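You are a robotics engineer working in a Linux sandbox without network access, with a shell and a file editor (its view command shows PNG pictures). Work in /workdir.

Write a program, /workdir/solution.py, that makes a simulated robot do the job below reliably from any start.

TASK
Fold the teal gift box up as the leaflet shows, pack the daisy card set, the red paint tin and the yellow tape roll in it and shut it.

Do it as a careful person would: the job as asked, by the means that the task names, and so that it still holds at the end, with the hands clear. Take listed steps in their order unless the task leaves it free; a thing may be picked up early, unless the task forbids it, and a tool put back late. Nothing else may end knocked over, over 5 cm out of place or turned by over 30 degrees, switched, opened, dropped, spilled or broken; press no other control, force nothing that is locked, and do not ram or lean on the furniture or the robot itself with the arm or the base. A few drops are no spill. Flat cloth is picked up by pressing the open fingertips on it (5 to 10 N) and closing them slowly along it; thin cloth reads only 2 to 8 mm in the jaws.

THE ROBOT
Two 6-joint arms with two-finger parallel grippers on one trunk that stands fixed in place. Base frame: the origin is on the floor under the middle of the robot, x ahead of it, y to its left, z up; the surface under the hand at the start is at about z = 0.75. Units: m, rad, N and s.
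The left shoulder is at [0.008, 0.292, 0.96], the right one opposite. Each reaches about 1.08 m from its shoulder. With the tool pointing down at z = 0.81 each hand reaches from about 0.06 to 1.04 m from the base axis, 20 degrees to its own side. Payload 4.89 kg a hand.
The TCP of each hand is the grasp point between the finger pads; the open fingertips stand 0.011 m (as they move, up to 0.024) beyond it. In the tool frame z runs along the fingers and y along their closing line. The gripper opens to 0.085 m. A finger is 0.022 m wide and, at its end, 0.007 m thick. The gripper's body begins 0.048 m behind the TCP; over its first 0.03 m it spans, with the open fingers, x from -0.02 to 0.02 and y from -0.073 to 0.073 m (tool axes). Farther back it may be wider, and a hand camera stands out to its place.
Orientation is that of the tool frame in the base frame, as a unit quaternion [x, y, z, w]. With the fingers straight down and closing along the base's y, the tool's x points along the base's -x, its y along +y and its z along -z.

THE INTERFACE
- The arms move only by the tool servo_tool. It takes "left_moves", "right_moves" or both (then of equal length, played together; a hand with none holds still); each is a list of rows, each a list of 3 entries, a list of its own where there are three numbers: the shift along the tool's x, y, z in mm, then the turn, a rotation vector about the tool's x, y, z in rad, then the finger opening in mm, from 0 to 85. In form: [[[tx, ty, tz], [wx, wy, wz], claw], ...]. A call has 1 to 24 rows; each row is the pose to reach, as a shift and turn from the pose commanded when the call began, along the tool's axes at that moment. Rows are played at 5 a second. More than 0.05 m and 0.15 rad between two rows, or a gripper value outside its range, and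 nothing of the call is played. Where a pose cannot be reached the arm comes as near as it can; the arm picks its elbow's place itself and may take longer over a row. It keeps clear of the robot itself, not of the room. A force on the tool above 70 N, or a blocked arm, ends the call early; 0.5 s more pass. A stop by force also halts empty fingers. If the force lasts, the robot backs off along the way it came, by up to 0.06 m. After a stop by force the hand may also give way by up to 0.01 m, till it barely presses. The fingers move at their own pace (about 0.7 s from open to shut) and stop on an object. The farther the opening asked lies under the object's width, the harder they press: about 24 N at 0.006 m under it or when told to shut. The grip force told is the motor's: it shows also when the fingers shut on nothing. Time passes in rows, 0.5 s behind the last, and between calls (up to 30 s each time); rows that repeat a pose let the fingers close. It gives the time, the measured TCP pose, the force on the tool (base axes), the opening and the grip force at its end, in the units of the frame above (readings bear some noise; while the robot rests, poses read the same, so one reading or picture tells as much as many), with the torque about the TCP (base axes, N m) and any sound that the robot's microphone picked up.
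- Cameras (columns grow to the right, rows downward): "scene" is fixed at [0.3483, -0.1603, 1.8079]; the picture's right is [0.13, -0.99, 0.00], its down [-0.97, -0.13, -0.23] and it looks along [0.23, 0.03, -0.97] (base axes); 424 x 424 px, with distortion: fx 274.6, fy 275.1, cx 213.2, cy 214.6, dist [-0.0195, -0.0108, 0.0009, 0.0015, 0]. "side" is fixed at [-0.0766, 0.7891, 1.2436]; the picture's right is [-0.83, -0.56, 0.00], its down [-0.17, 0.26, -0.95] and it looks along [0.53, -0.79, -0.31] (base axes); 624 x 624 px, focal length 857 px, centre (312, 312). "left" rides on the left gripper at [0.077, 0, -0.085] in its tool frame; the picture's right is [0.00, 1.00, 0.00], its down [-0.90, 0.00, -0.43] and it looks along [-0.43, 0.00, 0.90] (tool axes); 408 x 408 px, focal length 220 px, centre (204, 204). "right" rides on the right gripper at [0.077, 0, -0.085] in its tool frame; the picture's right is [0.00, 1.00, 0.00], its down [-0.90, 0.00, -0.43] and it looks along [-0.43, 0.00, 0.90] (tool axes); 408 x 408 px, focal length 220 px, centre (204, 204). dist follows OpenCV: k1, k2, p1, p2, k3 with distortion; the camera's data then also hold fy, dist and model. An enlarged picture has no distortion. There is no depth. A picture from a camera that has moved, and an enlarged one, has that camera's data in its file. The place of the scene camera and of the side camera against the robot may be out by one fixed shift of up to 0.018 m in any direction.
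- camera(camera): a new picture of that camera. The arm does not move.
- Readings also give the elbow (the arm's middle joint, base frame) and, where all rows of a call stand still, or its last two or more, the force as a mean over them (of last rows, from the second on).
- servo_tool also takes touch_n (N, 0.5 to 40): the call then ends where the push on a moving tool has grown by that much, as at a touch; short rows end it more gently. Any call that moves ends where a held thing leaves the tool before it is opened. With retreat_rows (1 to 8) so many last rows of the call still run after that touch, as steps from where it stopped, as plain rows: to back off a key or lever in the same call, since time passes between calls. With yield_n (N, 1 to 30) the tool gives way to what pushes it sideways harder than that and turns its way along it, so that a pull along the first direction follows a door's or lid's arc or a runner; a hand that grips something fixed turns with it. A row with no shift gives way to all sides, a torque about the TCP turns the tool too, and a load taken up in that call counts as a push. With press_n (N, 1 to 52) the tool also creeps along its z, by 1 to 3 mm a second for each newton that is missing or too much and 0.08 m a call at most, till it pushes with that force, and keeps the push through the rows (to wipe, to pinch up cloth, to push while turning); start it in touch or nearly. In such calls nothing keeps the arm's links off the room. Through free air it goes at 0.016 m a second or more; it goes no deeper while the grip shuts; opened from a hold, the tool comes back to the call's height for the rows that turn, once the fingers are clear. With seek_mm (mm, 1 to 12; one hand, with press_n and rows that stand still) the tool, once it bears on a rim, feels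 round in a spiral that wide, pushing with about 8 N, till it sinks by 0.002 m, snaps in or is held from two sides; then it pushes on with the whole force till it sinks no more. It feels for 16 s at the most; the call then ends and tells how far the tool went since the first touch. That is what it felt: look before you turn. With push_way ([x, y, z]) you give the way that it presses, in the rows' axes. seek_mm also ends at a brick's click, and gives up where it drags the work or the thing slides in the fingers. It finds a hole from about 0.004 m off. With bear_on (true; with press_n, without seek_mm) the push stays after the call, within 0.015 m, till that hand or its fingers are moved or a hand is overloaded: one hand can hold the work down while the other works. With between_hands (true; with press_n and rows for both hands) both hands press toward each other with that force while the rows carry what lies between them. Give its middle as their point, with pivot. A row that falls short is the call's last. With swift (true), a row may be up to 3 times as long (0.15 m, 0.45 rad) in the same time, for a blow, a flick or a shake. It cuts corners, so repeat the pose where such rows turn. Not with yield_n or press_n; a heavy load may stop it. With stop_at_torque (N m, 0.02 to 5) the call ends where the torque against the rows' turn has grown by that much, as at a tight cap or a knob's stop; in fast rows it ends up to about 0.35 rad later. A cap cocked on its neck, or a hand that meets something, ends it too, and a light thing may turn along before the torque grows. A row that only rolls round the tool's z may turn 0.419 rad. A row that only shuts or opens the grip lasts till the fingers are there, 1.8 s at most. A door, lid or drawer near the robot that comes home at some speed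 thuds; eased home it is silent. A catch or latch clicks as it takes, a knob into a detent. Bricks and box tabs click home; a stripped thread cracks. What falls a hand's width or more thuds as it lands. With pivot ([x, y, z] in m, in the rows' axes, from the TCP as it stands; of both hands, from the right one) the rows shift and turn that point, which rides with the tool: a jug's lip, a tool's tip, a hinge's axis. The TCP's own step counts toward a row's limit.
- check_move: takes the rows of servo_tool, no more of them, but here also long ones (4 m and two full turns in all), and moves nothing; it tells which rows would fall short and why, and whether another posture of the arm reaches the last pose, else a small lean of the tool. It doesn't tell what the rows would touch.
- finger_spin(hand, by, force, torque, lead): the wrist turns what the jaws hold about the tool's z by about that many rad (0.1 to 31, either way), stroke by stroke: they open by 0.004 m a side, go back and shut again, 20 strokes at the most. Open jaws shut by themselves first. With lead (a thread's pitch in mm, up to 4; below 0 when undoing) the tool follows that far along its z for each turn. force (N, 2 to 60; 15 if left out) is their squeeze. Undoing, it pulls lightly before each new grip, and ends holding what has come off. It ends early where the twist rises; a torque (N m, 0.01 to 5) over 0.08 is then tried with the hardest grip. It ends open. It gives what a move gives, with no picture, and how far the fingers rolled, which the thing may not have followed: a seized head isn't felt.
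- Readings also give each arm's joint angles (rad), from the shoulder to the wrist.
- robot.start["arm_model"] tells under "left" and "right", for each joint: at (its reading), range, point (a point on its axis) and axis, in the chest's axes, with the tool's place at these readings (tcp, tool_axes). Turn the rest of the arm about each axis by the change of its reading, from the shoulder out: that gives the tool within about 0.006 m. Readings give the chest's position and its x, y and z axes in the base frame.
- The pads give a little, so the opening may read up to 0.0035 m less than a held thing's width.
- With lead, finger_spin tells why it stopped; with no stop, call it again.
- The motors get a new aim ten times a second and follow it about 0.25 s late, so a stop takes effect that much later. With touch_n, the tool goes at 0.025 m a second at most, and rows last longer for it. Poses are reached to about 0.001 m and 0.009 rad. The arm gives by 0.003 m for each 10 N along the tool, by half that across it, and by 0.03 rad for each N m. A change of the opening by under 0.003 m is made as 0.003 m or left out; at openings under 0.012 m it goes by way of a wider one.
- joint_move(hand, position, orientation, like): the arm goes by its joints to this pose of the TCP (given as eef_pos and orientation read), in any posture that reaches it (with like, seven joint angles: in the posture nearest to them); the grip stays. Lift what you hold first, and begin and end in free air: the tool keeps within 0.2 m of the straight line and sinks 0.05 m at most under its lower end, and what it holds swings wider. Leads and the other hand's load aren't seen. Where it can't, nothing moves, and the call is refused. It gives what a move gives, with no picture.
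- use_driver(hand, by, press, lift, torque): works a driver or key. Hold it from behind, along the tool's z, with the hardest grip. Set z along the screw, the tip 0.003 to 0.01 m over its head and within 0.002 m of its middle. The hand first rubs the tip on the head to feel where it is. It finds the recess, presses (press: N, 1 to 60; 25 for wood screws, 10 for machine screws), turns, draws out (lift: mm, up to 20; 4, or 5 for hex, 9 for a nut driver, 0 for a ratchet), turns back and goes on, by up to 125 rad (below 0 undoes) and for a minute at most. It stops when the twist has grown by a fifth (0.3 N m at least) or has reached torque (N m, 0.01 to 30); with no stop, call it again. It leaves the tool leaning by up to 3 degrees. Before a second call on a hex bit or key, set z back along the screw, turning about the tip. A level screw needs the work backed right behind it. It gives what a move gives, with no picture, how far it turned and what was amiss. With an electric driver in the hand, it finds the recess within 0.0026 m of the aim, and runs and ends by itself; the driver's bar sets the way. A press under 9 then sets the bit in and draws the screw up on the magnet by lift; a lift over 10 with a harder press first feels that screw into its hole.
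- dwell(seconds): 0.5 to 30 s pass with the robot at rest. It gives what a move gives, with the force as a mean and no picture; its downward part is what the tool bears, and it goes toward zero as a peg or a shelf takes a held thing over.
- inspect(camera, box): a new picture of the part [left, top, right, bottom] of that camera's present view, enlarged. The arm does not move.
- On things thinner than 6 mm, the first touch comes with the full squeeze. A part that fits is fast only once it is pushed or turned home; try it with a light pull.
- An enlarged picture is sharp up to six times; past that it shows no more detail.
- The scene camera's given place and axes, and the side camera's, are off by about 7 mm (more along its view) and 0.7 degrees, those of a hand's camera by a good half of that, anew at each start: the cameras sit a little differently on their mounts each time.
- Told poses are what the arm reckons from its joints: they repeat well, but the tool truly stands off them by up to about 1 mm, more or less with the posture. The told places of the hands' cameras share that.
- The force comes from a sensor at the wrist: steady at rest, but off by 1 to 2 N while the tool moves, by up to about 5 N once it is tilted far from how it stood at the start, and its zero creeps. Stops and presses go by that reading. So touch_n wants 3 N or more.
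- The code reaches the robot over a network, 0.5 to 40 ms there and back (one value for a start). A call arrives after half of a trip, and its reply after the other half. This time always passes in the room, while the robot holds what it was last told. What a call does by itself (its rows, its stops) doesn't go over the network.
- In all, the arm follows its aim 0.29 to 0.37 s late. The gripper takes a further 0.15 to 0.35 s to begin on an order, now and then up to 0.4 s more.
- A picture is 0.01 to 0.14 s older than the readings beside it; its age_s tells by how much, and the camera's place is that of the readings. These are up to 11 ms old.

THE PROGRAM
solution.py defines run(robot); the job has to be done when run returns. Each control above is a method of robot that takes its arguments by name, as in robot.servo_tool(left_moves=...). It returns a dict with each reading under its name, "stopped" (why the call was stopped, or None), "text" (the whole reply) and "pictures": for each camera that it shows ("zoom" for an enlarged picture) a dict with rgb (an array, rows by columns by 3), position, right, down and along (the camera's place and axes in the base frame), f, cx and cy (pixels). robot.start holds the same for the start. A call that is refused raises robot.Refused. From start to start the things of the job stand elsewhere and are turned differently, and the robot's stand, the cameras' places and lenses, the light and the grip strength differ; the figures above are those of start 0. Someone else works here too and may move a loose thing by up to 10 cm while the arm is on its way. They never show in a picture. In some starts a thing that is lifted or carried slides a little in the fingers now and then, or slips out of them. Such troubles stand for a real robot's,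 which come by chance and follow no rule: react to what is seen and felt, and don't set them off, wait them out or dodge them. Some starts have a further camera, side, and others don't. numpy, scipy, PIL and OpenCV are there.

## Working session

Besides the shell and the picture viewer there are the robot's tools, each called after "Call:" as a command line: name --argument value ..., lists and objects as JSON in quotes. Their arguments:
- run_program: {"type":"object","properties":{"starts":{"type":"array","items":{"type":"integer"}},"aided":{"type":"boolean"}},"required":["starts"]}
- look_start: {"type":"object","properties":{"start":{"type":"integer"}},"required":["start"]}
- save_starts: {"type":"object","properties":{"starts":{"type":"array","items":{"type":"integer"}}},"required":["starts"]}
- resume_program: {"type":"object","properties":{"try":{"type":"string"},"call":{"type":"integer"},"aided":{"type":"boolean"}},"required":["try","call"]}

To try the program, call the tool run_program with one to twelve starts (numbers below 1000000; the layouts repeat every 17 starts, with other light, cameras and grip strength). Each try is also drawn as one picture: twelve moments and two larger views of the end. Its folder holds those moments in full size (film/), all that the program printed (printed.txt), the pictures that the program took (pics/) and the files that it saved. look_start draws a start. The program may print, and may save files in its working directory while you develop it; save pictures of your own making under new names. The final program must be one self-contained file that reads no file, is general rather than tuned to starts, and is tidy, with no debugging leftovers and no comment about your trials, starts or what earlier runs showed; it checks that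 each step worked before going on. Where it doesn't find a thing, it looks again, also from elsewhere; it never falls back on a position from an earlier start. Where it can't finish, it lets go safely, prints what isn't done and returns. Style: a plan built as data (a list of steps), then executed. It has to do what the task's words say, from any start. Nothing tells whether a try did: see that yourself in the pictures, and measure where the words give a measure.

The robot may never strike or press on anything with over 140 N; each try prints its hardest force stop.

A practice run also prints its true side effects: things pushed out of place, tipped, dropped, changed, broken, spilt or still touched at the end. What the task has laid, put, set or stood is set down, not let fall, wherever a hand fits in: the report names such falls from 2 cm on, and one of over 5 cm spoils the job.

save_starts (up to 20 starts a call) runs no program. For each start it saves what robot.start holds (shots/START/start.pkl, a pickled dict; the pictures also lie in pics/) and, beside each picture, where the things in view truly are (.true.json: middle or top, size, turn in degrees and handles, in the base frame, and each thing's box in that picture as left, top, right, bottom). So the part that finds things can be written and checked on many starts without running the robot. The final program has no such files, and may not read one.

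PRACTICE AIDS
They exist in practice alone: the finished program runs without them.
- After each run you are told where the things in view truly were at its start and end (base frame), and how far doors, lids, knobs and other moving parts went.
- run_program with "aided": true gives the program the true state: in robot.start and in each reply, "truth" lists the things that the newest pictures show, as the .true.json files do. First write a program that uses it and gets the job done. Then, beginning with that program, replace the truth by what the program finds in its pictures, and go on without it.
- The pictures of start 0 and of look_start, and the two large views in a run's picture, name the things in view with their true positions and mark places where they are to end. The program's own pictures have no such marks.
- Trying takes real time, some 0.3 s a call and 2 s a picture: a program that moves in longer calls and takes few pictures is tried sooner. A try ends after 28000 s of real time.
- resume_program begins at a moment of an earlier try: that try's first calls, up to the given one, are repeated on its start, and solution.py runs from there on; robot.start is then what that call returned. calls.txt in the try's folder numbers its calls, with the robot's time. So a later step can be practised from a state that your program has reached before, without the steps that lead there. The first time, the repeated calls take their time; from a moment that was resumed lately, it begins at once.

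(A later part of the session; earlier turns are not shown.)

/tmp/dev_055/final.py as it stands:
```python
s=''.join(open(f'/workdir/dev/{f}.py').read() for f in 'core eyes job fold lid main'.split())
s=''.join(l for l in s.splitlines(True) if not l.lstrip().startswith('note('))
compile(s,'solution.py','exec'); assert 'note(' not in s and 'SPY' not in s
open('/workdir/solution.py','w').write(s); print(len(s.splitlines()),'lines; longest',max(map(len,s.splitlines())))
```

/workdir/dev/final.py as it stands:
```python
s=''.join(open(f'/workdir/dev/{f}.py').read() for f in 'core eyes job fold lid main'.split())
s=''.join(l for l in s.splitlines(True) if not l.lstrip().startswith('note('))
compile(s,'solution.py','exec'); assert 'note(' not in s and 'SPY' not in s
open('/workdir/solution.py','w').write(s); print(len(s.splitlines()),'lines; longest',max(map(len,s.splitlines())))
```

```bash
cd /workdir; for s in 2014 25 8; do echo == $s; grep -E 'feel|slid|MOVED|amiss' runs/061_start$s/notes.txt | sed 's/^\[[^]]*\] *//; s/stopped in row/row/; s/ (right hand)//; s/ (left hand)//' | cut -c1-62 | paste - - - ; done
```

```text
== 2014
feel 17.7 [ 0.  -0.3  1.7] row 18: the force on the tool chang	slid 19.8 [-0.8 -0.2 -0.6] None 	MOVED yellow [45.  0.] [33.2 -0.9] 
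feel 18.0 [-0.2 -0.2 -0.3] row 17: the force on the tool chang	slid 20.2 [-0.5 -0.2 -0.5] None 	MOVED yellow [45.  0.] [32.4 -1.3] 
feel 17.7 [ 0.1 -0.1  1.3] row 18: the force on the tool chang	slid 19.4 [-0.2 -0.1 -0.5] None 	MOVED yellow [45.  0.] [33.  -1.1] 
feel 18.2 [ 0.3 -0.4 -0.3] row 18: the force on the tool chang	slid 19.8 [ 0.1 -0.6 -0.8] None 	MOVED 90 [-1.5 20.5] 
feel 17.7 [ 0.  -0.1  0.1] row 18: the force on the tool chang	slid 20.7 [ 1.4 -0.2  2.1] None 	MOVED 180 [-21.5  -0.3] 
feel 17.9 [ 0.2 -0.2 -0.5] row 18: the force on the tool chang	slid 20.0 [0.2 0.7 0.9] None 	MOVED 270 [ -1.3 -23.3] 
feel 17.5 [ 0.1 -0.4 -0.1] row 18: the force on the tool chang	slid 20.4 [ 0.9 -1.3  2. ] None 	MOVED 135 [-15.   14.9] 
feel 20.0 [-0.1  0.3  0.5] row 18: the force on the tool chang	slid 20.0 [-2.5  0.1  5.9] None 	MOVED red [45.  0.] [44.6 -0. ] 
feel 17.5 [0.6 0.1 0.2] row 17: the force on the tool change 	slid 17.3 [-2.5  0.1  7.1] None 	MOVED pastel [45.  0.] [45.  0.] 
== 25
feel 16.8 [-1.5 -0.8  0.5] row 18: the force on the tool chang	slid 19.1 [-1.1 -0.3 -0.2] None 	MOVED yellow [45.  0.] [37.7  2.5] 
feel 16.7 [-0.6 -0.6  1. ] row 18: the force on the tool chang	slid 19.0 [-1.8 -0.3  0. ] None 	MOVED yellow [45.  0.] [37.4  3.3] 
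feel 17.1 [-0.7 -0.6  0. ] row 18: the force on the tool chang	slid 19.2 [-1.5 -0.5 -0.1] None 	MOVED yellow [45.  0.] [37.7  2.2] 
feel 13.0 [-1.2 -0.3  0.4] None 	slid 15.0 [-1.3 -0.5  0. ] None 	MOVED 90 [48.9 53.3] 
feel 17.4 [-0.9 -0.3  0. ] row 18: the force on the tool chang	slid 19.8 [-0.6 -0.2  2.8] None 	MOVED 180 [-21.9   1.1] 
feel 16.5 [-0.6  0.1  3. ] row 18: the force on the tool chang	slid 19.3 [-0.4  1.9  2.6] None 	MOVED 270 [  0.  -18.8] 
feel 17.0 [-0.9 -0.2 -0.3] row 18: the force on the tool chang	slid 19.7 [ 0.1 -0.7  3.1] None 	MOVED 135 [-17.6  16.8] 
feel 19.9 [ 0.1 -0.2  0.2] row 18: the force on the tool chang	slid 19.9 [-2.1  0.2  6.1] None 	MOVED red [45.  0.] [44.6 -0.3] 
feel 18.2 [-0.3  0.7 -0.7] row 17: the force on the tool chang	slid 17.9 [-2.3 -1.2  7. ] None 	MOVED pastel [42.3 15.4] [42.3 15.7] 
== 8
feel 16.1 [0.3 0.4 1.1] row 18: the force on the tool change 	slid 17.2 [-0.3  0.1  0.1] None 	MOVED yellow [45.  0.] [39.7  0.1] 
feel 15.6 [0.  0.1 1. ] row 18: the force on the tool change 	slid 17.4 [-0.3  0.3 -0.1] None 	MOVED yellow [45.  0.] [40.   0.1] 
feel 16.0 [0.5 0.4 0.9] row 18: the force on the tool change 	slid 18.4 [-0.5  0.1  0.6] None 	MOVED yellow [45.  0.] [38.7  0.3] 
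feel 15.7 [0.5 1.  0.9] row 18: the force on the tool change 	slid 18.0 [-0.1 -0.3  0.5] None 	MOVED 90 [ 1.9 22.8] 
feel 15.6 [-0.2  0.1  1.1] row 18: the force on the tool chang	slid 18.4 [1.6 0.4 3.9] None 	MOVED 180 [-22.8  -0.4] 
feel 16.1 [0.3 0.5 1.2] row 18: the force on the tool change 	slid 18.6 [0.2 1.7 2.6] None 	MOVED 270 [  2.5 -23.6] 
feel 15.8 [0.  0.3 1.3] row 18: the force on the tool change 	slid 18.6 [ 1.  -1.   2.8] None 	MOVED 135 [-16.6  16.2] 
feel 20.0 [0.2 0.  0.7] row 18: the force on the tool changed 	slid 20.0 [-2.9 -0.2  5.7] None 	MOVED red [45.  0.] [44.8  0.2] 
feel 18.0 [ 0.1 -0.1  1. ] row 17: the force on the tool chang	slid 17.8 [-2.4 -0.5  5.8] None 	MOVED pastel [45.  0.] [44.7  0.1] 
```

```bash
cd /workdir; python3 dev/final.py; cp solution.py dev/solution_062.py; sed -n '/    def slide(/,/    def hand_for/p;/    def free(self/,/    def pick/p' solution.py
```

```text
1185 lines; longest 139
    def slide(self, hand, path, height, press, above=8., lean=0., **guard):
        """Slides a thing of this height along a path on the table, with a fingertip `press` mm below its first touch."""
        A = self.arms
        self.stand_by(other(hand))
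        lean = np.clip((ELBOW_ROOM + 15 - distance(path[0], SHOULDER[hand])) / 3.5, lean, 30)
        outward = bearing(SHOULDER[hand], path[0])
        A.fly({hand: tip_pose(path[0] + (height + above) * UP, attitude(outward + 180, lean, outward))}, self.headroom())
        A.feel(hand, -(above + 6) * UP)
        A.go(hand, A.shifted(hand, -press * UP))
        A.move({hand: [A.shifted(hand, p - path[0]) for p in path[1:]]}, step=14, **guard)
        A.go(hand, A.shifted(hand, 30 * UP))

    def hand_for(self, place):
    def free(self, hand, item):
        """Slides an item away from what hems it in, and from the shoulder.

        The roll would tip and wedge under a pressing finger, so it is drawn by a finger's corner that hangs in its hole."""
        place, neighbours = self.items[item], self.neighbours(item)
        length = 20 if self.floor_at(place) else 45

        def merit(angle):
            way = heading(angle)
            gaps = [min(30, cdist(placed(place, rim(item)) + step * way, neighbours).min()) for step in (8, length)]
            return 3 * gaps[0] + gaps[1] + min(ELBOW_ROOM + 40, distance(place[:2] + length * way[:2], SHOULDER[hand]))

        shift = length * heading(max(range(0, 360, 20), key=merit))
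        inward, press, lean = (6, -2, 20) if item is TAPE else (0, 3, 0)
        start = placed(place, (0, 0, 0)) + inward * heading(bearing(place, SHOULDER[hand]))
        self.slide(hand, [start, start + shift], self.floor_at(place) + item.height, press, 30, lean, touch_n=12)
        self.items[item] = Place(*(place[:2] + shift[:2]), place.yaw)

    def take(self, hand, item, grasp):
        """Comes down as far as it can, closes and lifts a little; tells whether the item came along."""
        A = self.arms
        A.go(hand, grasp._replace(p=grasp.p + 70 * UP))
        if A.move({hand: grasp}, step=6, touch_n=6):
            A.go(hand, A.shifted(hand, 4 * UP))
        A.grip(hand, item.width - SQUEEZE)
        A.go(hand, A.shifted(hand, 30 * UP), step=15, hold=1)
        if self.holds(hand, item):
            self.loaded.add(hand)
            return True
        A.feel(hand, -30 * UP, 6, 6)
        A.grip(hand, grasp.grip)
        return False

    def pick(self, item):
```

Call:
run_program --starts '[3017,3016,3018,3019,3020,3025,3010,3012,3014,3023,3021,3034]'

```text
start 3017: the program ran to its end; ended at 806 s after 387 calls; force stops 0; side effects: none; picture: runs/062_start3017/film.png
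truly, at the start (base frame, m): teal gift box middle [0.67, -0.156, 0.751], turned -78.0 degrees; daisy card set middle [0.43, -0.248, 0.759], turned 90.0 degrees; teal gift box inside top [0.671, -0.155, 0.753], turned -78.0 degrees; red paint tin middle [0.669, 0.002, 0.76], turned 12.0 degrees; yellow tape roll middle [0.315, -0.401, 0.759], turned 11.0 degrees; leaflet middle [0.782, -0.545, 0.883], turned -98.0 degrees; teal gift box left front ear middle [0.559, -0.067, 0.751], turned to 0.0 degrees (shut 90.0, open 0.0); teal gift box left side middle [0.646, -0.048, 0.751], turned to 0.0 degrees (shut 90.0, open 0.0); teal gift box left back ear middle [0.732, -0.029, 0.751], turned to 0.0 degrees (shut 90.0, open 0.0); teal gift box front wall middle [0.583, -0.175, 0.751], turned to -0.0 degrees (shut 90.0, open 0.0); teal gift box wall top middle [0.562, -0.179, 0.751], turned to -0.0 degrees (shut 90.0, open 0.0); teal gift box inner wall middle [0.54, -0.184, 0.751], turned to 0.0 degrees (shut 90.0, open 0.0); teal gift box right front ear middle [0.606, -0.283, 0.751], turned to 0.0 degrees (shut 90.0, open 0.0); teal gift box right side middle [0.693, -0.264, 0.751], turned to 0.0 degrees (shut 90.0, open 0.0); teal gift box back wall middle [0.756, -0.137, 0.751], turned to -0.0 degrees (shut 90.0, open 0.0); teal gift box left lid wing middle [0.818, -0.02, 0.751], turned to 0.0 degrees (shut 90.0, open 0.0)
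truly, at the end (base frame, m): teal gift box middle [0.584, 0.038, 0.751], turned -1.0 degrees; daisy card set middle [0.629, 0.038, 0.762], turned 88.0 degrees; teal gift box inside top [0.584, 0.039, 0.753], turned -1.0 degrees; red paint tin middle [0.55, 0.064, 0.763], turned -1.0 degrees; yellow tape roll middle [0.546, 0.011, 0.762], turned 104.0 degrees; teal gift box left back ear middle [0.516, 0.105, 0.77], turned to 89.2 degrees (shut 90.0, open 0.0); teal gift box back wall middle [0.586, 0.108, 0.771], turned to 86.8 degrees (shut 90.0, open 0.0); leaflet middle [0.782, -0.545, 0.883], turned -98.0 degrees; teal gift box right back ear middle [0.656, 0.102, 0.771], turned to 89.2 degrees (shut 90.0, open 0.0); teal gift box left lid wing middle [0.498, 0.044, 0.773], turned to 93.8 degrees (shut 90.0, open 0.0); teal gift box lid middle [0.585, 0.045, 0.787], turned to 95.0 degrees (shut 90.0, open 0.0); teal gift box left side middle [0.493, 0.04, 0.771], turned to 89.6 degrees (shut 90.0, open 0.0)
truly, parts that move: teal gift box left front ear turns from 90 (shut) to 0 (open) degrees: 0 at the start, -78.9 to 154.9 on the way, 89.5 at the end; teal gift box left side turns from 90 (shut) to 0 (open) degrees: 0 at the start, 0 to 161.6 on the way, 89.6 at the end; teal gift box left back ear turns from 90 (shut) to 0 (open) degrees: 0 at the start, -78.9 to 157.3 on the way, 89.2 at the end; teal gift box front wall turns from 90 (shut) to 0 (open) degrees: -0 at the start, -0 to 90.7 on the way, 89.2 at the end; teal gift box wall top turns from 90 (shut) to 0 (open) degrees: -0 at the start, -0 to 94.4 on the way, 87.8 at the end; teal gift box inner wall turns from 90 (shut) to 0 (open) degrees: 0 at the start, 0 to 124.4 on the way, 91.1 at the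 end; teal gift box right front ear turns from 90 (shut) to 0 (open) degrees: 0 at the start, -78.7 to 153.8 on the way, 89.5 at the end; teal gift box right side turns from 90 (shut) to 0 (open) degrees: 0 at the start, 0 to 160.8 on the way, 89.4 at the end

start 3016: the program ran to its end; ended at 829 s after 391 calls; force stops 0; side effects: none; picture: runs/062_start3016/film.png
truly, at the start (base frame, m): teal gift box middle [0.694, -0.129, 0.751], turned -71.0 degrees; daisy card set middle [0.589, 0.074, 0.759], turned -150.0 degrees; teal gift box inside top [0.695, -0.129, 0.753], turned -71.0 degrees; red paint tin middle [0.463, 0.009, 0.76], turned 65.0 degrees; yellow tape roll middle [0.466, -0.146, 0.759], turned 21.0 degrees; leaflet middle [0.881, -0.505, 0.883], turned -102.0 degrees; teal gift box left front ear middle [0.573, -0.054, 0.751], turned to 0.0 degrees (shut 90.0, open 0.0); teal gift box left side middle [0.657, -0.025, 0.751], turned to 0.0 degrees (shut 90.0, open 0.0); teal gift box right front ear middle [0.646, -0.263, 0.751], turned to 0.0 degrees (shut 90.0, open 0.0); teal gift box left back ear middle [0.74, 0.004, 0.751], turned to 0.0 degrees (shut 90.0, open 0.0); teal gift box right side middle [0.73, -0.234, 0.751], turned to 0.0 degrees (shut 90.0, open 0.0); teal gift box inner wall middle [0.569, -0.173, 0.751], turned to 0.0 degrees (shut 90.0, open 0.0); teal gift box wall top middle [0.589, -0.166, 0.751], turned to -0.0 degrees (shut 90.0, open 0.0); teal gift box front wall middle [0.61, -0.158, 0.751], turned to -0.0 degrees (shut 90.0, open 0.0); teal gift box left lid wing middle [0.825, 0.023, 0.751], turned to 0.0 degrees (shut 90.0, open 0.0); teal gift box right back ear middle [0.813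, -0.205, 0.751], turned to 0.0 degrees (shut 90.0, open 0.0)
truly, at the end (base frame, m): teal gift box middle [0.583, 0.038, 0.751], turned -1.0 degrees; daisy card set middle [0.627, 0.037, 0.762], turned 89.0 degrees; teal gift box inside top [0.583, 0.04, 0.753], turned -1.0 degrees; red paint tin middle [0.551, 0.066, 0.763], turned 180.0 degrees; yellow tape roll middle [0.547, 0.01, 0.762], turned -79.0 degrees; teal gift box left back ear middle [0.514, 0.105, 0.771], turned to 89.2 degrees (shut 90.0, open 0.0); teal gift box back wall middle [0.584, 0.109, 0.771], turned to 86.5 degrees (shut 90.0, open 0.0); teal gift box right back ear middle [0.654, 0.104, 0.77], turned to 89.2 degrees (shut 90.0, open 0.0); teal gift box lid middle [0.584, 0.046, 0.791], turned to 91.9 degrees (shut 90.0, open 0.0); teal gift box left lid wing middle [0.497, 0.043, 0.777], turned to 93.4 degrees (shut 90.0, open 0.0); teal gift box left side middle [0.492, 0.039, 0.771], turned to 89.4 degrees (shut 90.0, open 0.0)
truly, parts that move: teal gift box left front ear turns from 90 (shut) to 0 (open) degrees: 0 at the start, -78.9 to 152.6 on the way, 89.5 at the end; teal gift box left side turns from 90 (shut) to 0 (open) degrees: 0 at the start, 0 to 161.5 on the way, 89.4 at the end; teal gift box right front ear turns from 90 (shut) to 0 (open) degrees: 0 at the start, -73.7 to 151.2 on the way, 89.5 at the end; teal gift box left back ear turns from 90 (shut) to 0 (open) degrees: 0 at the start, -78.9 to 153.8 on the way, 89.2 at the end; teal gift box right side turns from 90 (shut) to 0 (open) degrees: 0 at the start, 0 to 160.1 on the way, 89.6 at the end; teal gift box inner wall turns from 90 (shut) to 0 (open) degrees: 0 at the start, 0 to 127.2 on the way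, 91 at the end; teal gift box wall top turns from 90 (shut) to 0 (open) degrees: -0 at the start, -0.1 to 94.4 on the way, 87.9 at the end; teal gift box front wall turns from 90 (shut) to 0 (open) degrees: -0 at the start, -0 to 90.7 on the way, 89.2 at the end

start 3018: the program ran to its end; ended at 842 s after 391 calls; force stops 0; side effects: none; picture: runs/062_start3018/film.png
truly, at the start (base frame, m): teal gift box middle [0.614, -0.215, 0.751], turned -87.0 degrees; daisy card set middle [0.406, -0.076, 0.759], turned -8.0 degrees; teal gift box inside top [0.616, -0.215, 0.753], turned -87.0 degrees; red paint tin middle [0.681, 0.016, 0.76], turned 17.0 degrees; yellow tape roll middle [0.62, -0.418, 0.759], turned 82.0 degrees; teal gift box right front ear middle [0.531, -0.331, 0.751], turned to 0.0 degrees (shut 90.0, open 0.0); teal gift box right side middle [0.621, -0.326, 0.751], turned to 0.0 degrees (shut 90.0, open 0.0); teal gift box front wall middle [0.526, -0.221, 0.751], turned to -0.0 degrees (shut 90.0, open 0.0); teal gift box right back ear middle [0.708, -0.32, 0.751], turned to 0.0 degrees (shut 90.0, open 0.0); teal gift box wall top middle [0.504, -0.222, 0.751], turned to -0.0 degrees (shut 90.0, open 0.0); teal gift box inner wall middle [0.482, -0.223, 0.751], turned to 0.0 degrees (shut 90.0, open 0.0); teal gift box left side middle [0.607, -0.105, 0.751], turned to 0.0 degrees (shut 90.0, open 0.0); teal gift box back wall middle [0.702, -0.21, 0.751], turned to -0.0 degrees (shut 90.0, open 0.0); teal gift box left back ear middle [0.695, -0.1, 0.751], turned to 0.0 degrees (shut 90.0, open 0.0); teal gift box left front ear middle [0.518, -0.111, 0.751], turned to 0.0 degrees (shut 90.0, open 0.0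); teal gift box right lid wing middle [0.794, -0.306, 0.751], turned to 0.0 degrees (shut 90.0, open 0.0)
truly, at the end (base frame, m): teal gift box middle [0.586, 0.033, 0.751], turned -2.0 degrees; daisy card set middle [0.629, 0.033, 0.762], turned -92.0 degrees; teal gift box inside top [0.586, 0.034, 0.753], turned -2.0 degrees; red paint tin middle [0.552, 0.061, 0.763], turned -2.0 degrees; yellow tape roll middle [0.546, 0.008, 0.762], turned -176.0 degrees; teal gift box left back ear middle [0.518, 0.101, 0.771], turned to 89.2 degrees (shut 90.0, open 0.0); teal gift box back wall middle [0.588, 0.103, 0.771], turned to 86.8 degrees (shut 90.0, open 0.0); teal gift box right back ear middle [0.658, 0.096, 0.77], turned to 89.2 degrees (shut 90.0, open 0.0); teal gift box left lid wing middle [0.502, 0.04, 0.775], turned to 100.8 degrees (shut 90.0, open 0.0); teal gift box lid middle [0.586, 0.04, 0.789], turned to 94.1 degrees (shut 90.0, open 0.0); teal gift box left side middle [0.494, 0.035, 0.771], turned to 89.5 degrees (shut 90.0, open 0.0)
truly, parts that move: teal gift box right front ear turns from 90 (shut) to 0 (open) degrees: 0 at the start, -78.9 to 153.9 on the way, 89.5 at the end; teal gift box right side turns from 90 (shut) to 0 (open) degrees: 0 at the start, 0 to 161 on the way, 89.6 at the end; teal gift box front wall turns from 90 (shut) to 0 (open) degrees: -0 at the start, -0 to 90.7 on the way, 89.2 at the end; teal gift box right back ear turns from 90 (shut) to 0 (open) degrees: 0 at the start, -78.9 to 157.5 on the way, 89.2 at the end; teal gift box wall top turns from 90 (shut) to 0 (open) degrees: -0 at the start, -0.1 to 93.9 on the way, 87 at the end; teal gift box inner wall turns from 90 (shut) to 0 (open) degrees: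 0 at the start, 0 to 124.1 on the way, 92 at the end; teal gift box left side turns from 90 (shut) to 0 (open) degrees: 0 at the start, 0 to 161.4 on the way, 89.5 at the end; teal gift box back wall turns from 90 (shut) to 0 (open) degrees: -0 at the start, -0.2 to 90.7 on the way, 86.8 at the end

start 3019: the program ran to its end; ended at 799 s after 390 calls; force stops 0; side effects: none; picture: runs/062_start3019/film.png
truly, at the start (base frame, m): teal gift box middle [0.706, -0.097, 0.751], turned -89.0 degrees; daisy card set middle [0.547, 0.098, 0.759], turned -27.0 degrees; teal gift box inside top [0.708, -0.097, 0.753], turned -89.0 degrees; red paint tin middle [0.66, 0.072, 0.76], turned 7.0 degrees; yellow tape roll middle [0.475, -0.239, 0.759], turned 15.0 degrees; teal gift box right side middle [0.709, -0.208, 0.751], turned to 0.0 degrees (shut 90.0, open 0.0); teal gift box right front ear middle [0.62, -0.209, 0.751], turned to 0.0 degrees (shut 90.0, open 0.0); teal gift box left front ear middle [0.615, 0.011, 0.751], turned to 0.0 degrees (shut 90.0, open 0.0); leaflet middle [0.878, -0.499, 0.883], turned -102.0 degrees; teal gift box right back ear middle [0.797, -0.205, 0.751], turned to 0.0 degrees (shut 90.0, open 0.0); teal gift box left side middle [0.704, 0.014, 0.751], turned to 0.0 degrees (shut 90.0, open 0.0); teal gift box inner wall middle [0.574, -0.1, 0.751], turned to 0.0 degrees (shut 90.0, open 0.0); teal gift box wall top middle [0.596, -0.1, 0.751], turned to -0.0 degrees (shut 90.0, open 0.0); teal gift box front wall middle [0.618, -0.099, 0.751], turned to -0.0 degrees (shut 90.0, open 0.0); teal gift box right lid wing middle [0.883, -0.194, 0.751], turned to 0.0 degrees (shut 90.0, open 0.0); teal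 gift box back wall middle [0.795, -0.095, 0.751], turned to -0.0 degrees (shut 90.0, open 0.0)
truly, at the end (base frame, m): teal gift box middle [0.584, 0.04, 0.751], turned -1.0 degrees; daisy card set middle [0.628, 0.039, 0.762], turned -91.0 degrees; teal gift box inside top [0.584, 0.042, 0.753], turned -1.0 degrees; red paint tin middle [0.551, 0.067, 0.763], turned -1.0 degrees; yellow tape roll middle [0.545, 0.014, 0.762], turned -83.0 degrees; teal gift box left back ear middle [0.515, 0.108, 0.77], turned to 89.2 degrees (shut 90.0, open 0.0); teal gift box back wall middle [0.585, 0.11, 0.771], turned to 86.8 degrees (shut 90.0, open 0.0); teal gift box right back ear middle [0.655, 0.105, 0.771], turned to 89.2 degrees (shut 90.0, open 0.0); teal gift box left lid wing middle [0.498, 0.047, 0.774], turned to 95.2 degrees (shut 90.0, open 0.0); teal gift box lid middle [0.584, 0.047, 0.788], turned to 94.8 degrees (shut 90.0, open 0.0); teal gift box left side middle [0.492, 0.042, 0.771], turned to 89.6 degrees (shut 90.0, open 0.0)
truly, parts that move: teal gift box right side turns from 90 (shut) to 0 (open) degrees: 0 at the start, 0 to 160.8 on the way, 89.2 at the end; teal gift box right front ear turns from 90 (shut) to 0 (open) degrees: 0 at the start, -78.6 to 154.1 on the way, 89.5 at the end; teal gift box left front ear turns from 90 (shut) to 0 (open) degrees: 0 at the start, -78.9 to 153.7 on the way, 89.5 at the end; teal gift box right back ear turns from 90 (shut) to 0 (open) degrees: 0 at the start, -78.6 to 153.2 on the way, 89.2 at the end; teal gift box left side turns from 90 (shut) to 0 (open) degrees: 0 at the start, 0 to 161.5 on the way, 89.6 at the end; teal gift box inner wall turns from 90 (shut) to 0 (open) degrees: 0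 at the start, 0 to 121.2 on the way, 90.6 at the end; teal gift box wall top turns from 90 (shut) to 0 (open) degrees: -0 at the start, -0.1 to 94.6 on the way, 88.3 at the end; teal gift box front wall turns from 90 (shut) to 0 (open) degrees: -0 at the start, -0 to 90.7 on the way, 89.2 at the end

start 3020: the program ran to its end; ended at 909 s after 426 calls; force stops 0; side effects: none; picture: runs/062_start3020/film.png
truly, at the start (base frame, m): teal gift box middle [0.436, -0.357, 0.751], turned -26.0 degrees; daisy card set middle [0.527, 0.064, 0.759], turned 21.0 degrees; teal gift box inside top [0.437, -0.355, 0.753], turned -26.0 degrees; red paint tin middle [0.643, -0.051, 0.76], turned -84.0 degrees; yellow tape roll middle [0.434, -0.007, 0.759], turned 119.0 degrees; teal gift box right side middle [0.536, -0.405, 0.751], turned to 0.0 degrees (shut 90.0, open 0.0); teal gift box right back ear middle [0.574, -0.326, 0.751], turned to 0.0 degrees (shut 90.0, open 0.0); teal gift box lid flap middle [0.545, -0.132, 0.751], turned to 0.0 degrees (shut 90.0, open 0.0); teal gift box right front ear middle [0.497, -0.485, 0.751], turned to 0.0 degrees (shut 90.0, open 0.0); teal gift box back wall middle [0.475, -0.277, 0.751], turned to -0.0 degrees (shut 90.0, open 0.0); teal gift box right lid wing middle [0.603, -0.244, 0.751], turned to 0.0 degrees (shut 90.0, open 0.0); teal gift box front wall middle [0.398, -0.436, 0.751], turned to -0.0 degrees (shut 90.0, open 0.0); teal gift box lid middle [0.511, -0.203, 0.751], turned to 0.0 degrees (shut 90.0, open 0.0); leaflet middle [0.845, -0.46, 0.883], turned -97.0 degrees; teal gift box wall top middle [0.388, -0.457, 0.751], turned to -0.0 degrees (shut 90.0, open 0.0); teal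 gift box left lid wing middle [0.421, -0.156, 0.751], turned to 0.0 degrees (shut 90.0, open 0.0)
truly, at the end (base frame, m): teal gift box middle [0.585, 0.04, 0.751], turned -1.0 degrees; daisy card set middle [0.63, 0.036, 0.762], turned -92.0 degrees; teal gift box inside top [0.585, 0.041, 0.753], turned -1.0 degrees; red paint tin middle [0.552, 0.067, 0.763], turned -2.0 degrees; yellow tape roll middle [0.547, 0.014, 0.762], turned -8.0 degrees; teal gift box left back ear middle [0.517, 0.107, 0.77], turned to 89.2 degrees (shut 90.0, open 0.0); teal gift box back wall middle [0.587, 0.11, 0.771], turned to 86.9 degrees (shut 90.0, open 0.0); teal gift box right back ear middle [0.657, 0.104, 0.77], turned to 89.2 degrees (shut 90.0, open 0.0); teal gift box left lid wing middle [0.501, 0.047, 0.773], turned to 100.3 degrees (shut 90.0, open 0.0); teal gift box lid middle [0.585, 0.047, 0.787], turned to 95.4 degrees (shut 90.0, open 0.0); teal gift box left side middle [0.494, 0.042, 0.771], turned to 89.6 degrees (shut 90.0, open 0.0); leaflet middle [0.845, -0.46, 0.883], turned -97.0 degrees
truly, parts that move: teal gift box right side turns from 90 (shut) to 0 (open) degrees: 0 at the start, 0 to 160.8 on the way, 89.6 at the end; teal gift box right back ear turns from 90 (shut) to 0 (open) degrees: 0 at the start, -78.8 to 156.4 on the way, 89.2 at the end; teal gift box lid flap turns from 90 (shut) to 0 (open) degrees: 0 at the start, -0.7 to 96.2 on the way, 83.9 at the end; teal gift box right front ear turns from 90 (shut) to 0 (open) degrees: 0 at the start, -78.8 to 152.3 on the way, 89.5 at the end; teal gift box back wall turns from 90 (shut) to 0 (open) degrees: -0 at the start, -0.5 to 90.7 on the way, 86.9 at the end; teal gift box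 right lid wing turns from 90 (shut) to 0 (open) degrees: 0 at the start, 0 to 171.2 on the way, 99.9 at the end; teal gift box front wall turns from 90 (shut) to 0 (open) degrees: -0 at the start, -0 to 90.8 on the way, 89.2 at the end; teal gift box lid turns from 90 (shut) to 0 (open) degrees: 0 at the start, 0 to 95.4 on the way, 95.4 at the end

start 3025: the program ran to its end; ended at 866 s after 399 calls; force stops 0; side effects: none; picture: runs/062_start3025/film.png
truly, at the start (base frame, m): teal gift box middle [0.702, -0.174, 0.752], turned 69.0 degrees; daisy card set middle [0.31, -0.058, 0.759], turned 67.0 degrees; teal gift box inside top [0.7, -0.173, 0.753], turned 69.0 degrees; red paint tin middle [0.565, 0.074, 0.76], turned 65.0 degrees; yellow tape roll middle [0.414, -0.316, 0.759], turned 158.0 degrees; teal gift box right lid wing middle [0.575, -0.018, 0.752], turned to 0.0 degrees (shut 90.0, open 0.0); leaflet middle [0.81, -0.533, 0.883], turned -105.0 degrees; teal gift box right back ear middle [0.659, -0.04, 0.752], turned to 0.0 degrees (shut 90.0, open 0.0); teal gift box left side middle [0.663, -0.277, 0.752], turned to -0.0 degrees (shut 90.0, open 0.0); teal gift box lid middle [0.541, -0.113, 0.752], turned to 0.0 degrees (shut 90.0, open 0.0); teal gift box left front ear middle [0.746, -0.308, 0.752], turned to 0.0 degrees (shut 90.0, open 0.0); teal gift box right side middle [0.741, -0.07, 0.752], turned to -0.0 degrees (shut 90.0, open 0.0); teal gift box lid flap middle [0.468, -0.086, 0.752], turned to 0.0 degrees (shut 90.0, open 0.0); teal gift box left back ear middle [0.581, -0.246, 0.752], turned to 0.0 degrees (shut 90.0, open 0.0); teal gift box back wall middle [0.619, -0.142, 0.752], turned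 to -0.0 degrees (shut 90.0, open 0.0); teal gift box left lid wing middle [0.503, -0.207, 0.752], turned to 0.0 degrees (shut 90.0, open 0.0)
truly, at the end (base frame, m): teal gift box middle [0.583, 0.04, 0.751], turned 0.0 degrees; daisy card set middle [0.627, 0.042, 0.762], turned 90.0 degrees; teal gift box inside top [0.583, 0.042, 0.753], turned 0.0 degrees; red paint tin middle [0.551, 0.068, 0.763], turned 0.0 degrees; yellow tape roll middle [0.546, 0.012, 0.762], turned -113.0 degrees; teal gift box left back ear middle [0.514, 0.107, 0.771], turned to 89.2 degrees (shut 90.0, open 0.0); teal gift box back wall middle [0.584, 0.11, 0.771], turned to 86.7 degrees (shut 90.0, open 0.0); teal gift box right back ear middle [0.654, 0.106, 0.771], turned to 89.3 degrees (shut 90.0, open 0.0); leaflet middle [0.81, -0.533, 0.883], turned -105.0 degrees; teal gift box lid middle [0.584, 0.047, 0.789], turned to 93.7 degrees (shut 90.0, open 0.0); teal gift box left lid wing middle [0.498, 0.045, 0.775], turned to 97.2 degrees (shut 90.0, open 0.0); teal gift box left side middle [0.492, 0.041, 0.771], turned to 89.0 degrees (shut 90.0, open 0.0)
truly, parts that move: teal gift box right lid wing turns from 90 (shut) to 0 (open) degrees: 0 at the start, 0 to 166.5 on the way, 97 at the end; teal gift box right back ear turns from 90 (shut) to 0 (open) degrees: 0 at the start, -78 to 152 on the way, 89.3 at the end; teal gift box left side turns from 90 (shut) to 0 (open) degrees: -0 at the start, -0 to 161.6 on the way, 89 at the end; teal gift box lid turns from 90 (shut) to 0 (open) degrees: 0 at the start, 0 to 93.7 on the way, 93.7 at the end; teal gift box left front ear turns from 90 (shut) to 0 (open) degrees: 0 at the start, -78.9 to 154.3 on the way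, 89.5 at the end; teal gift box right side turns from 90 (shut) to 0 (open) degrees: -0 at the start, -0 to 160.6 on the way, 89 at the end; teal gift box lid flap turns from 90 (shut) to 0 (open) degrees: 0 at the start, -1.6 to 95 on the way, 85.5 at the end; teal gift box left back ear turns from 90 (shut) to 0 (open) degrees: 0 at the start, -78.9 to 151.5 on the way, 89.2 at the end

start 3010: the program ran to its end; ended at 830 s after 394 calls; force stops 0; side effects: none; picture: runs/062_start3010/film.png
truly, at the start (base frame, m): teal gift box middle [0.388, -0.232, 0.751], turned 147.0 degrees; daisy card set middle [0.602, 0.002, 0.759], turned -171.0 degrees; teal gift box inside top [0.387, -0.233, 0.753], turned 147.0 degrees; red paint tin middle [0.7, 0.017, 0.76], turned 66.0 degrees; yellow tape roll middle [0.699, -0.16, 0.759], turned 113.0 degrees; leaflet middle [0.808, -0.433, 0.883], turned -102.0 degrees; teal gift box left back ear middle [0.434, -0.365, 0.751], turned to 0.0 degrees (shut 90.0, open 0.0); teal gift box left side middle [0.481, -0.291, 0.751], turned to 0.0 degrees (shut 90.0, open 0.0); teal gift box inner wall middle [0.46, -0.12, 0.751], turned to 0.0 degrees (shut 90.0, open 0.0); teal gift box left lid wing middle [0.379, -0.433, 0.751], turned to 0.0 degrees (shut 90.0, open 0.0); teal gift box left front ear middle [0.529, -0.216, 0.751], turned to 0.0 degrees (shut 90.0, open 0.0); teal gift box wall top middle [0.448, -0.139, 0.751], turned to -0.0 degrees (shut 90.0, open 0.0); teal gift box front wall middle [0.436, -0.157, 0.751], turned to -0.0 degrees (shut 90.0, open 0.0); teal gift box right front ear middle [0.343, -0.097, 0.751], turned to 0.0 degrees (shut 90.0, open 0.0); teal gift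 box back wall middle [0.341, -0.306, 0.751], turned to -0.0 degrees (shut 90.0, open 0.0)
truly, at the end (base frame, m): teal gift box middle [0.585, 0.039, 0.751], turned -1.0 degrees; daisy card set middle [0.629, 0.037, 0.762], turned 89.0 degrees; teal gift box inside top [0.585, 0.041, 0.753], turned -1.0 degrees; red paint tin middle [0.551, 0.066, 0.763], turned -1.0 degrees; yellow tape roll middle [0.546, 0.011, 0.762], turned -126.0 degrees; teal gift box left back ear middle [0.516, 0.107, 0.771], turned to 89.3 degrees (shut 90.0, open 0.0); teal gift box back wall middle [0.586, 0.11, 0.771], turned to 86.8 degrees (shut 90.0, open 0.0); leaflet middle [0.808, -0.433, 0.883], turned -102.0 degrees; teal gift box right back ear middle [0.656, 0.104, 0.77], turned to 89.2 degrees (shut 90.0, open 0.0); teal gift box left lid wing middle [0.5, 0.046, 0.773], turned to 98.7 degrees (shut 90.0, open 0.0); teal gift box lid middle [0.585, 0.046, 0.787], turned to 95.4 degrees (shut 90.0, open 0.0); teal gift box left side middle [0.493, 0.041, 0.771], turned to 89.4 degrees (shut 90.0, open 0.0)
truly, parts that move: teal gift box left back ear turns from 90 (shut) to 0 (open) degrees: 0 at the start, -78.9 to 153.2 on the way, 89.3 at the end; teal gift box left side turns from 90 (shut) to 0 (open) degrees: 0 at the start, 0 to 161.5 on the way, 89.4 at the end; teal gift box inner wall turns from 90 (shut) to 0 (open) degrees: 0 at the start, 0 to 121.4 on the way, 90.9 at the end; teal gift box left lid wing turns from 90 (shut) to 0 (open) degrees: 0 at the start, 0 to 169.4 on the way, 98.7 at the end; teal gift box left front ear turns from 90 (shut) to 0 (open) degrees: 0 at the start, -78.9 to 155.6 on the way, 89.5 at the end; teal gift box wall top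 turns from 90 (shut) to 0 (open) degrees: -0 at the start, -0 to 94.6 on the way, 88 at the end; teal gift box front wall turns from 90 (shut) to 0 (open) degrees: -0 at the start, -0 to 90.7 on the way, 89.2 at the end; teal gift box right front ear turns from 90 (shut) to 0 (open) degrees: 0 at the start, -78.8 to 152.4 on the way, 89.5 at the end

start 3012: the program ran to its end; ended at 770 s after 366 calls; force stops 0; side effects: none; picture: runs/062_start3012/film.png
truly, at the start (base frame, m): teal gift box middle [0.492, -0.118, 0.751], turned 72.0 degrees; daisy card set middle [0.457, 0.112, 0.759], turned 169.0 degrees; teal gift box inside top [0.491, -0.117, 0.753], turned 72.0 degrees; red paint tin middle [0.636, 0.155, 0.76], turned 167.0 degrees; yellow tape roll middle [0.534, -0.362, 0.759], turned 26.0 degrees; teal gift box left front ear middle [0.543, -0.25, 0.751], turned to 0.0 degrees (shut 90.0, open 0.0); teal gift box left side middle [0.458, -0.223, 0.751], turned to 0.0 degrees (shut 90.0, open 0.0); teal gift box inner wall middle [0.619, -0.159, 0.751], turned to 0.0 degrees (shut 90.0, open 0.0); teal gift box wall top middle [0.598, -0.152, 0.751], turned to -0.0 degrees (shut 90.0, open 0.0); teal gift box front wall middle [0.576, -0.145, 0.751], turned to -0.0 degrees (shut 90.0, open 0.0); leaflet middle [0.842, -0.482, 0.883], turned -108.0 degrees; teal gift box right back ear middle [0.443, 0.014, 0.751], turned to 0.0 degrees (shut 90.0, open 0.0); teal gift box right side middle [0.526, -0.013, 0.751], turned to 0.0 degrees (shut 90.0, open 0.0); teal gift box left back ear middle [0.375, -0.196, 0.751], turned to 0.0 degrees (shut 90.0, open 0.0); teal gift box right lid wing middle [0.358, 0.031,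 0.751], turned to 0.0 degrees (shut 90.0, open 0.0); teal gift box right front ear middle [0.611, -0.04, 0.751], turned to 0.0 degrees (shut 90.0, open 0.0)
truly, at the end (base frame, m): teal gift box middle [0.583, 0.039, 0.751], turned -3.0 degrees; daisy card set middle [0.628, 0.039, 0.762], turned 87.0 degrees; teal gift box inside top [0.583, 0.041, 0.753], turned -3.0 degrees; red paint tin middle [0.549, 0.067, 0.763], turned 177.0 degrees; yellow tape roll middle [0.544, 0.01, 0.762], turned 120.0 degrees; teal gift box left back ear middle [0.517, 0.108, 0.77], turned to 89.2 degrees (shut 90.0, open 0.0); teal gift box back wall middle [0.587, 0.109, 0.771], turned to 86.6 degrees (shut 90.0, open 0.0); teal gift box right back ear middle [0.656, 0.102, 0.771], turned to 89.2 degrees (shut 90.0, open 0.0); teal gift box left lid wing middle [0.499, 0.048, 0.776], turned to 99.0 degrees (shut 90.0, open 0.0); teal gift box lid middle [0.584, 0.046, 0.79], turned to 93.1 degrees (shut 90.0, open 0.0); leaflet middle [0.842, -0.482, 0.883], turned -108.0 degrees; teal gift box left side middle [0.492, 0.043, 0.771], turned to 89.5 degrees (shut 90.0, open 0.0)
truly, parts that move: teal gift box left front ear turns from 90 (shut) to 0 (open) degrees: 0 at the start, -78.9 to 154.6 on the way, 89.5 at the end; teal gift box left side turns from 90 (shut) to 0 (open) degrees: 0 at the start, 0 to 161.6 on the way, 89.5 at the end; teal gift box inner wall turns from 90 (shut) to 0 (open) degrees: 0 at the start, 0 to 123.6 on the way, 92 at the end; teal gift box wall top turns from 90 (shut) to 0 (open) degrees: -0 at the start, -0 to 93.7 on the way, 86.9 at the end; teal gift box front wall turns from 90 (shut) to 0 (open) degrees: -0 at the start, -0 to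 90.7 on the way, 89.2 at the end; teal gift box right back ear turns from 90 (shut) to 0 (open) degrees: 0 at the start, -78.4 to 154.3 on the way, 89.2 at the end; teal gift box right side turns from 90 (shut) to 0 (open) degrees: 0 at the start, 0 to 160.7 on the way, 89.4 at the end; teal gift box left back ear turns from 90 (shut) to 0 (open) degrees: 0 at the start, -78.9 to 156.7 on the way, 89.2 at the end

start 3014: the program ran to its end; ended at 809 s after 387 calls; force stops 0; side effects: none; picture: runs/062_start3014/film.png
truly, at the start (base frame, m): teal gift box middle [0.497, -0.067, 0.751], turned -127.0 degrees; daisy card set middle [0.512, 0.139, 0.759], turned -79.0 degrees; teal gift box inside top [0.499, -0.068, 0.753], turned -127.0 degrees; red paint tin middle [0.619, 0.129, 0.76], turned 38.0 degrees; yellow tape roll middle [0.53, -0.381, 0.759], turned -93.0 degrees; teal gift box left front ear middle [0.492, 0.075, 0.751], turned to 0.0 degrees (shut 90.0, open 0.0); leaflet middle [0.805, -0.498, 0.883], turned -101.0 degrees; teal gift box left side middle [0.564, 0.021, 0.751], turned to 0.0 degrees (shut 90.0, open 0.0); teal gift box right lid wing middle [0.576, -0.252, 0.751], turned to 0.0 degrees (shut 90.0, open 0.0); teal gift box lid flap middle [0.697, -0.217, 0.751], turned to 0.0 degrees (shut 90.0, open 0.0); teal gift box left back ear middle [0.634, -0.031, 0.751], turned to 0.0 degrees (shut 90.0, open 0.0); teal gift box lid middle [0.634, -0.17, 0.751], turned to 0.0 degrees (shut 90.0, open 0.0); teal gift box right back ear middle [0.501, -0.208, 0.751], turned to 0.0 degrees (shut 90.0, open 0.0); teal gift box front wall middle [0.427, -0.014, 0.751], turned to -0.0 degrees (shut 90.0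, open 0.0); teal gift box wall top middle [0.409, -0.001, 0.751], turned to -0.0 degrees (shut 90.0, open 0.0); teal gift box inner wall middle [0.391, 0.013, 0.751], turned to 0.0 degrees (shut 90.0, open 0.0)
truly, at the end (base frame, m): teal gift box middle [0.59, 0.039, 0.751], turned -2.0 degrees; daisy card set middle [0.631, 0.037, 0.762], turned -93.0 degrees; teal gift box inside top [0.59, 0.04, 0.753], turned -2.0 degrees; red paint tin middle [0.556, 0.065, 0.763], turned -3.0 degrees; yellow tape roll middle [0.55, 0.017, 0.762], turned 5.0 degrees; teal gift box left back ear middle [0.522, 0.107, 0.771], turned to 89.2 degrees (shut 90.0, open 0.0); teal gift box back wall middle [0.592, 0.109, 0.771], turned to 86.8 degrees (shut 90.0, open 0.0); leaflet middle [0.805, -0.498, 0.883], turned -101.0 degrees; teal gift box right back ear middle [0.662, 0.102, 0.77], turned to 89.2 degrees (shut 90.0, open 0.0); teal gift box left lid wing middle [0.503, 0.047, 0.773], turned to 91.7 degrees (shut 90.0, open 0.0); teal gift box lid middle [0.59, 0.046, 0.787], turned to 95.4 degrees (shut 90.0, open 0.0); teal gift box left side middle [0.498, 0.042, 0.771], turned to 89.4 degrees (shut 90.0, open 0.0)
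truly, parts that move: teal gift box left front ear turns from 90 (shut) to 0 (open) degrees: 0 at the start, -78.9 to 155.7 on the way, 89.5 at the end; teal gift box left side turns from 90 (shut) to 0 (open) degrees: 0 at the start, 0 to 161.5 on the way, 89.4 at the end; teal gift box right lid wing turns from 90 (shut) to 0 (open) degrees: 0 at the start, 0 to 167.6 on the way, 97.4 at the end; teal gift box lid flap turns from 90 (shut) to 0 (open) degrees: 0 at the start, -0.8 to 96.1 on the way, 83.9 at the end; teal gift box left back ear turns from 90 (shut) to 0 (open) degrees: 0 at the start, -78.9 to 152.8 on the way, 89.2 at the end; teal gift box lid turns from 90 (shut) to 0 (open) degrees: 0 at the start, 0 to 95.4 on the way, 95.4 at the end; teal gift box right back ear turns from 90 (shut) to 0 (open) degrees: 0 at the start, -78.8 to 155.6 on the way, 89.2 at the end; teal gift box front wall turns from 90 (shut) to 0 (open) degrees: -0 at the start, -0 to 90.8 on the way, 89.2 at the end

start 3023: the program ran to its end; ended at 769 s after 367 calls; force stops 0; side effects: none; picture: runs/062_start3023/film.png
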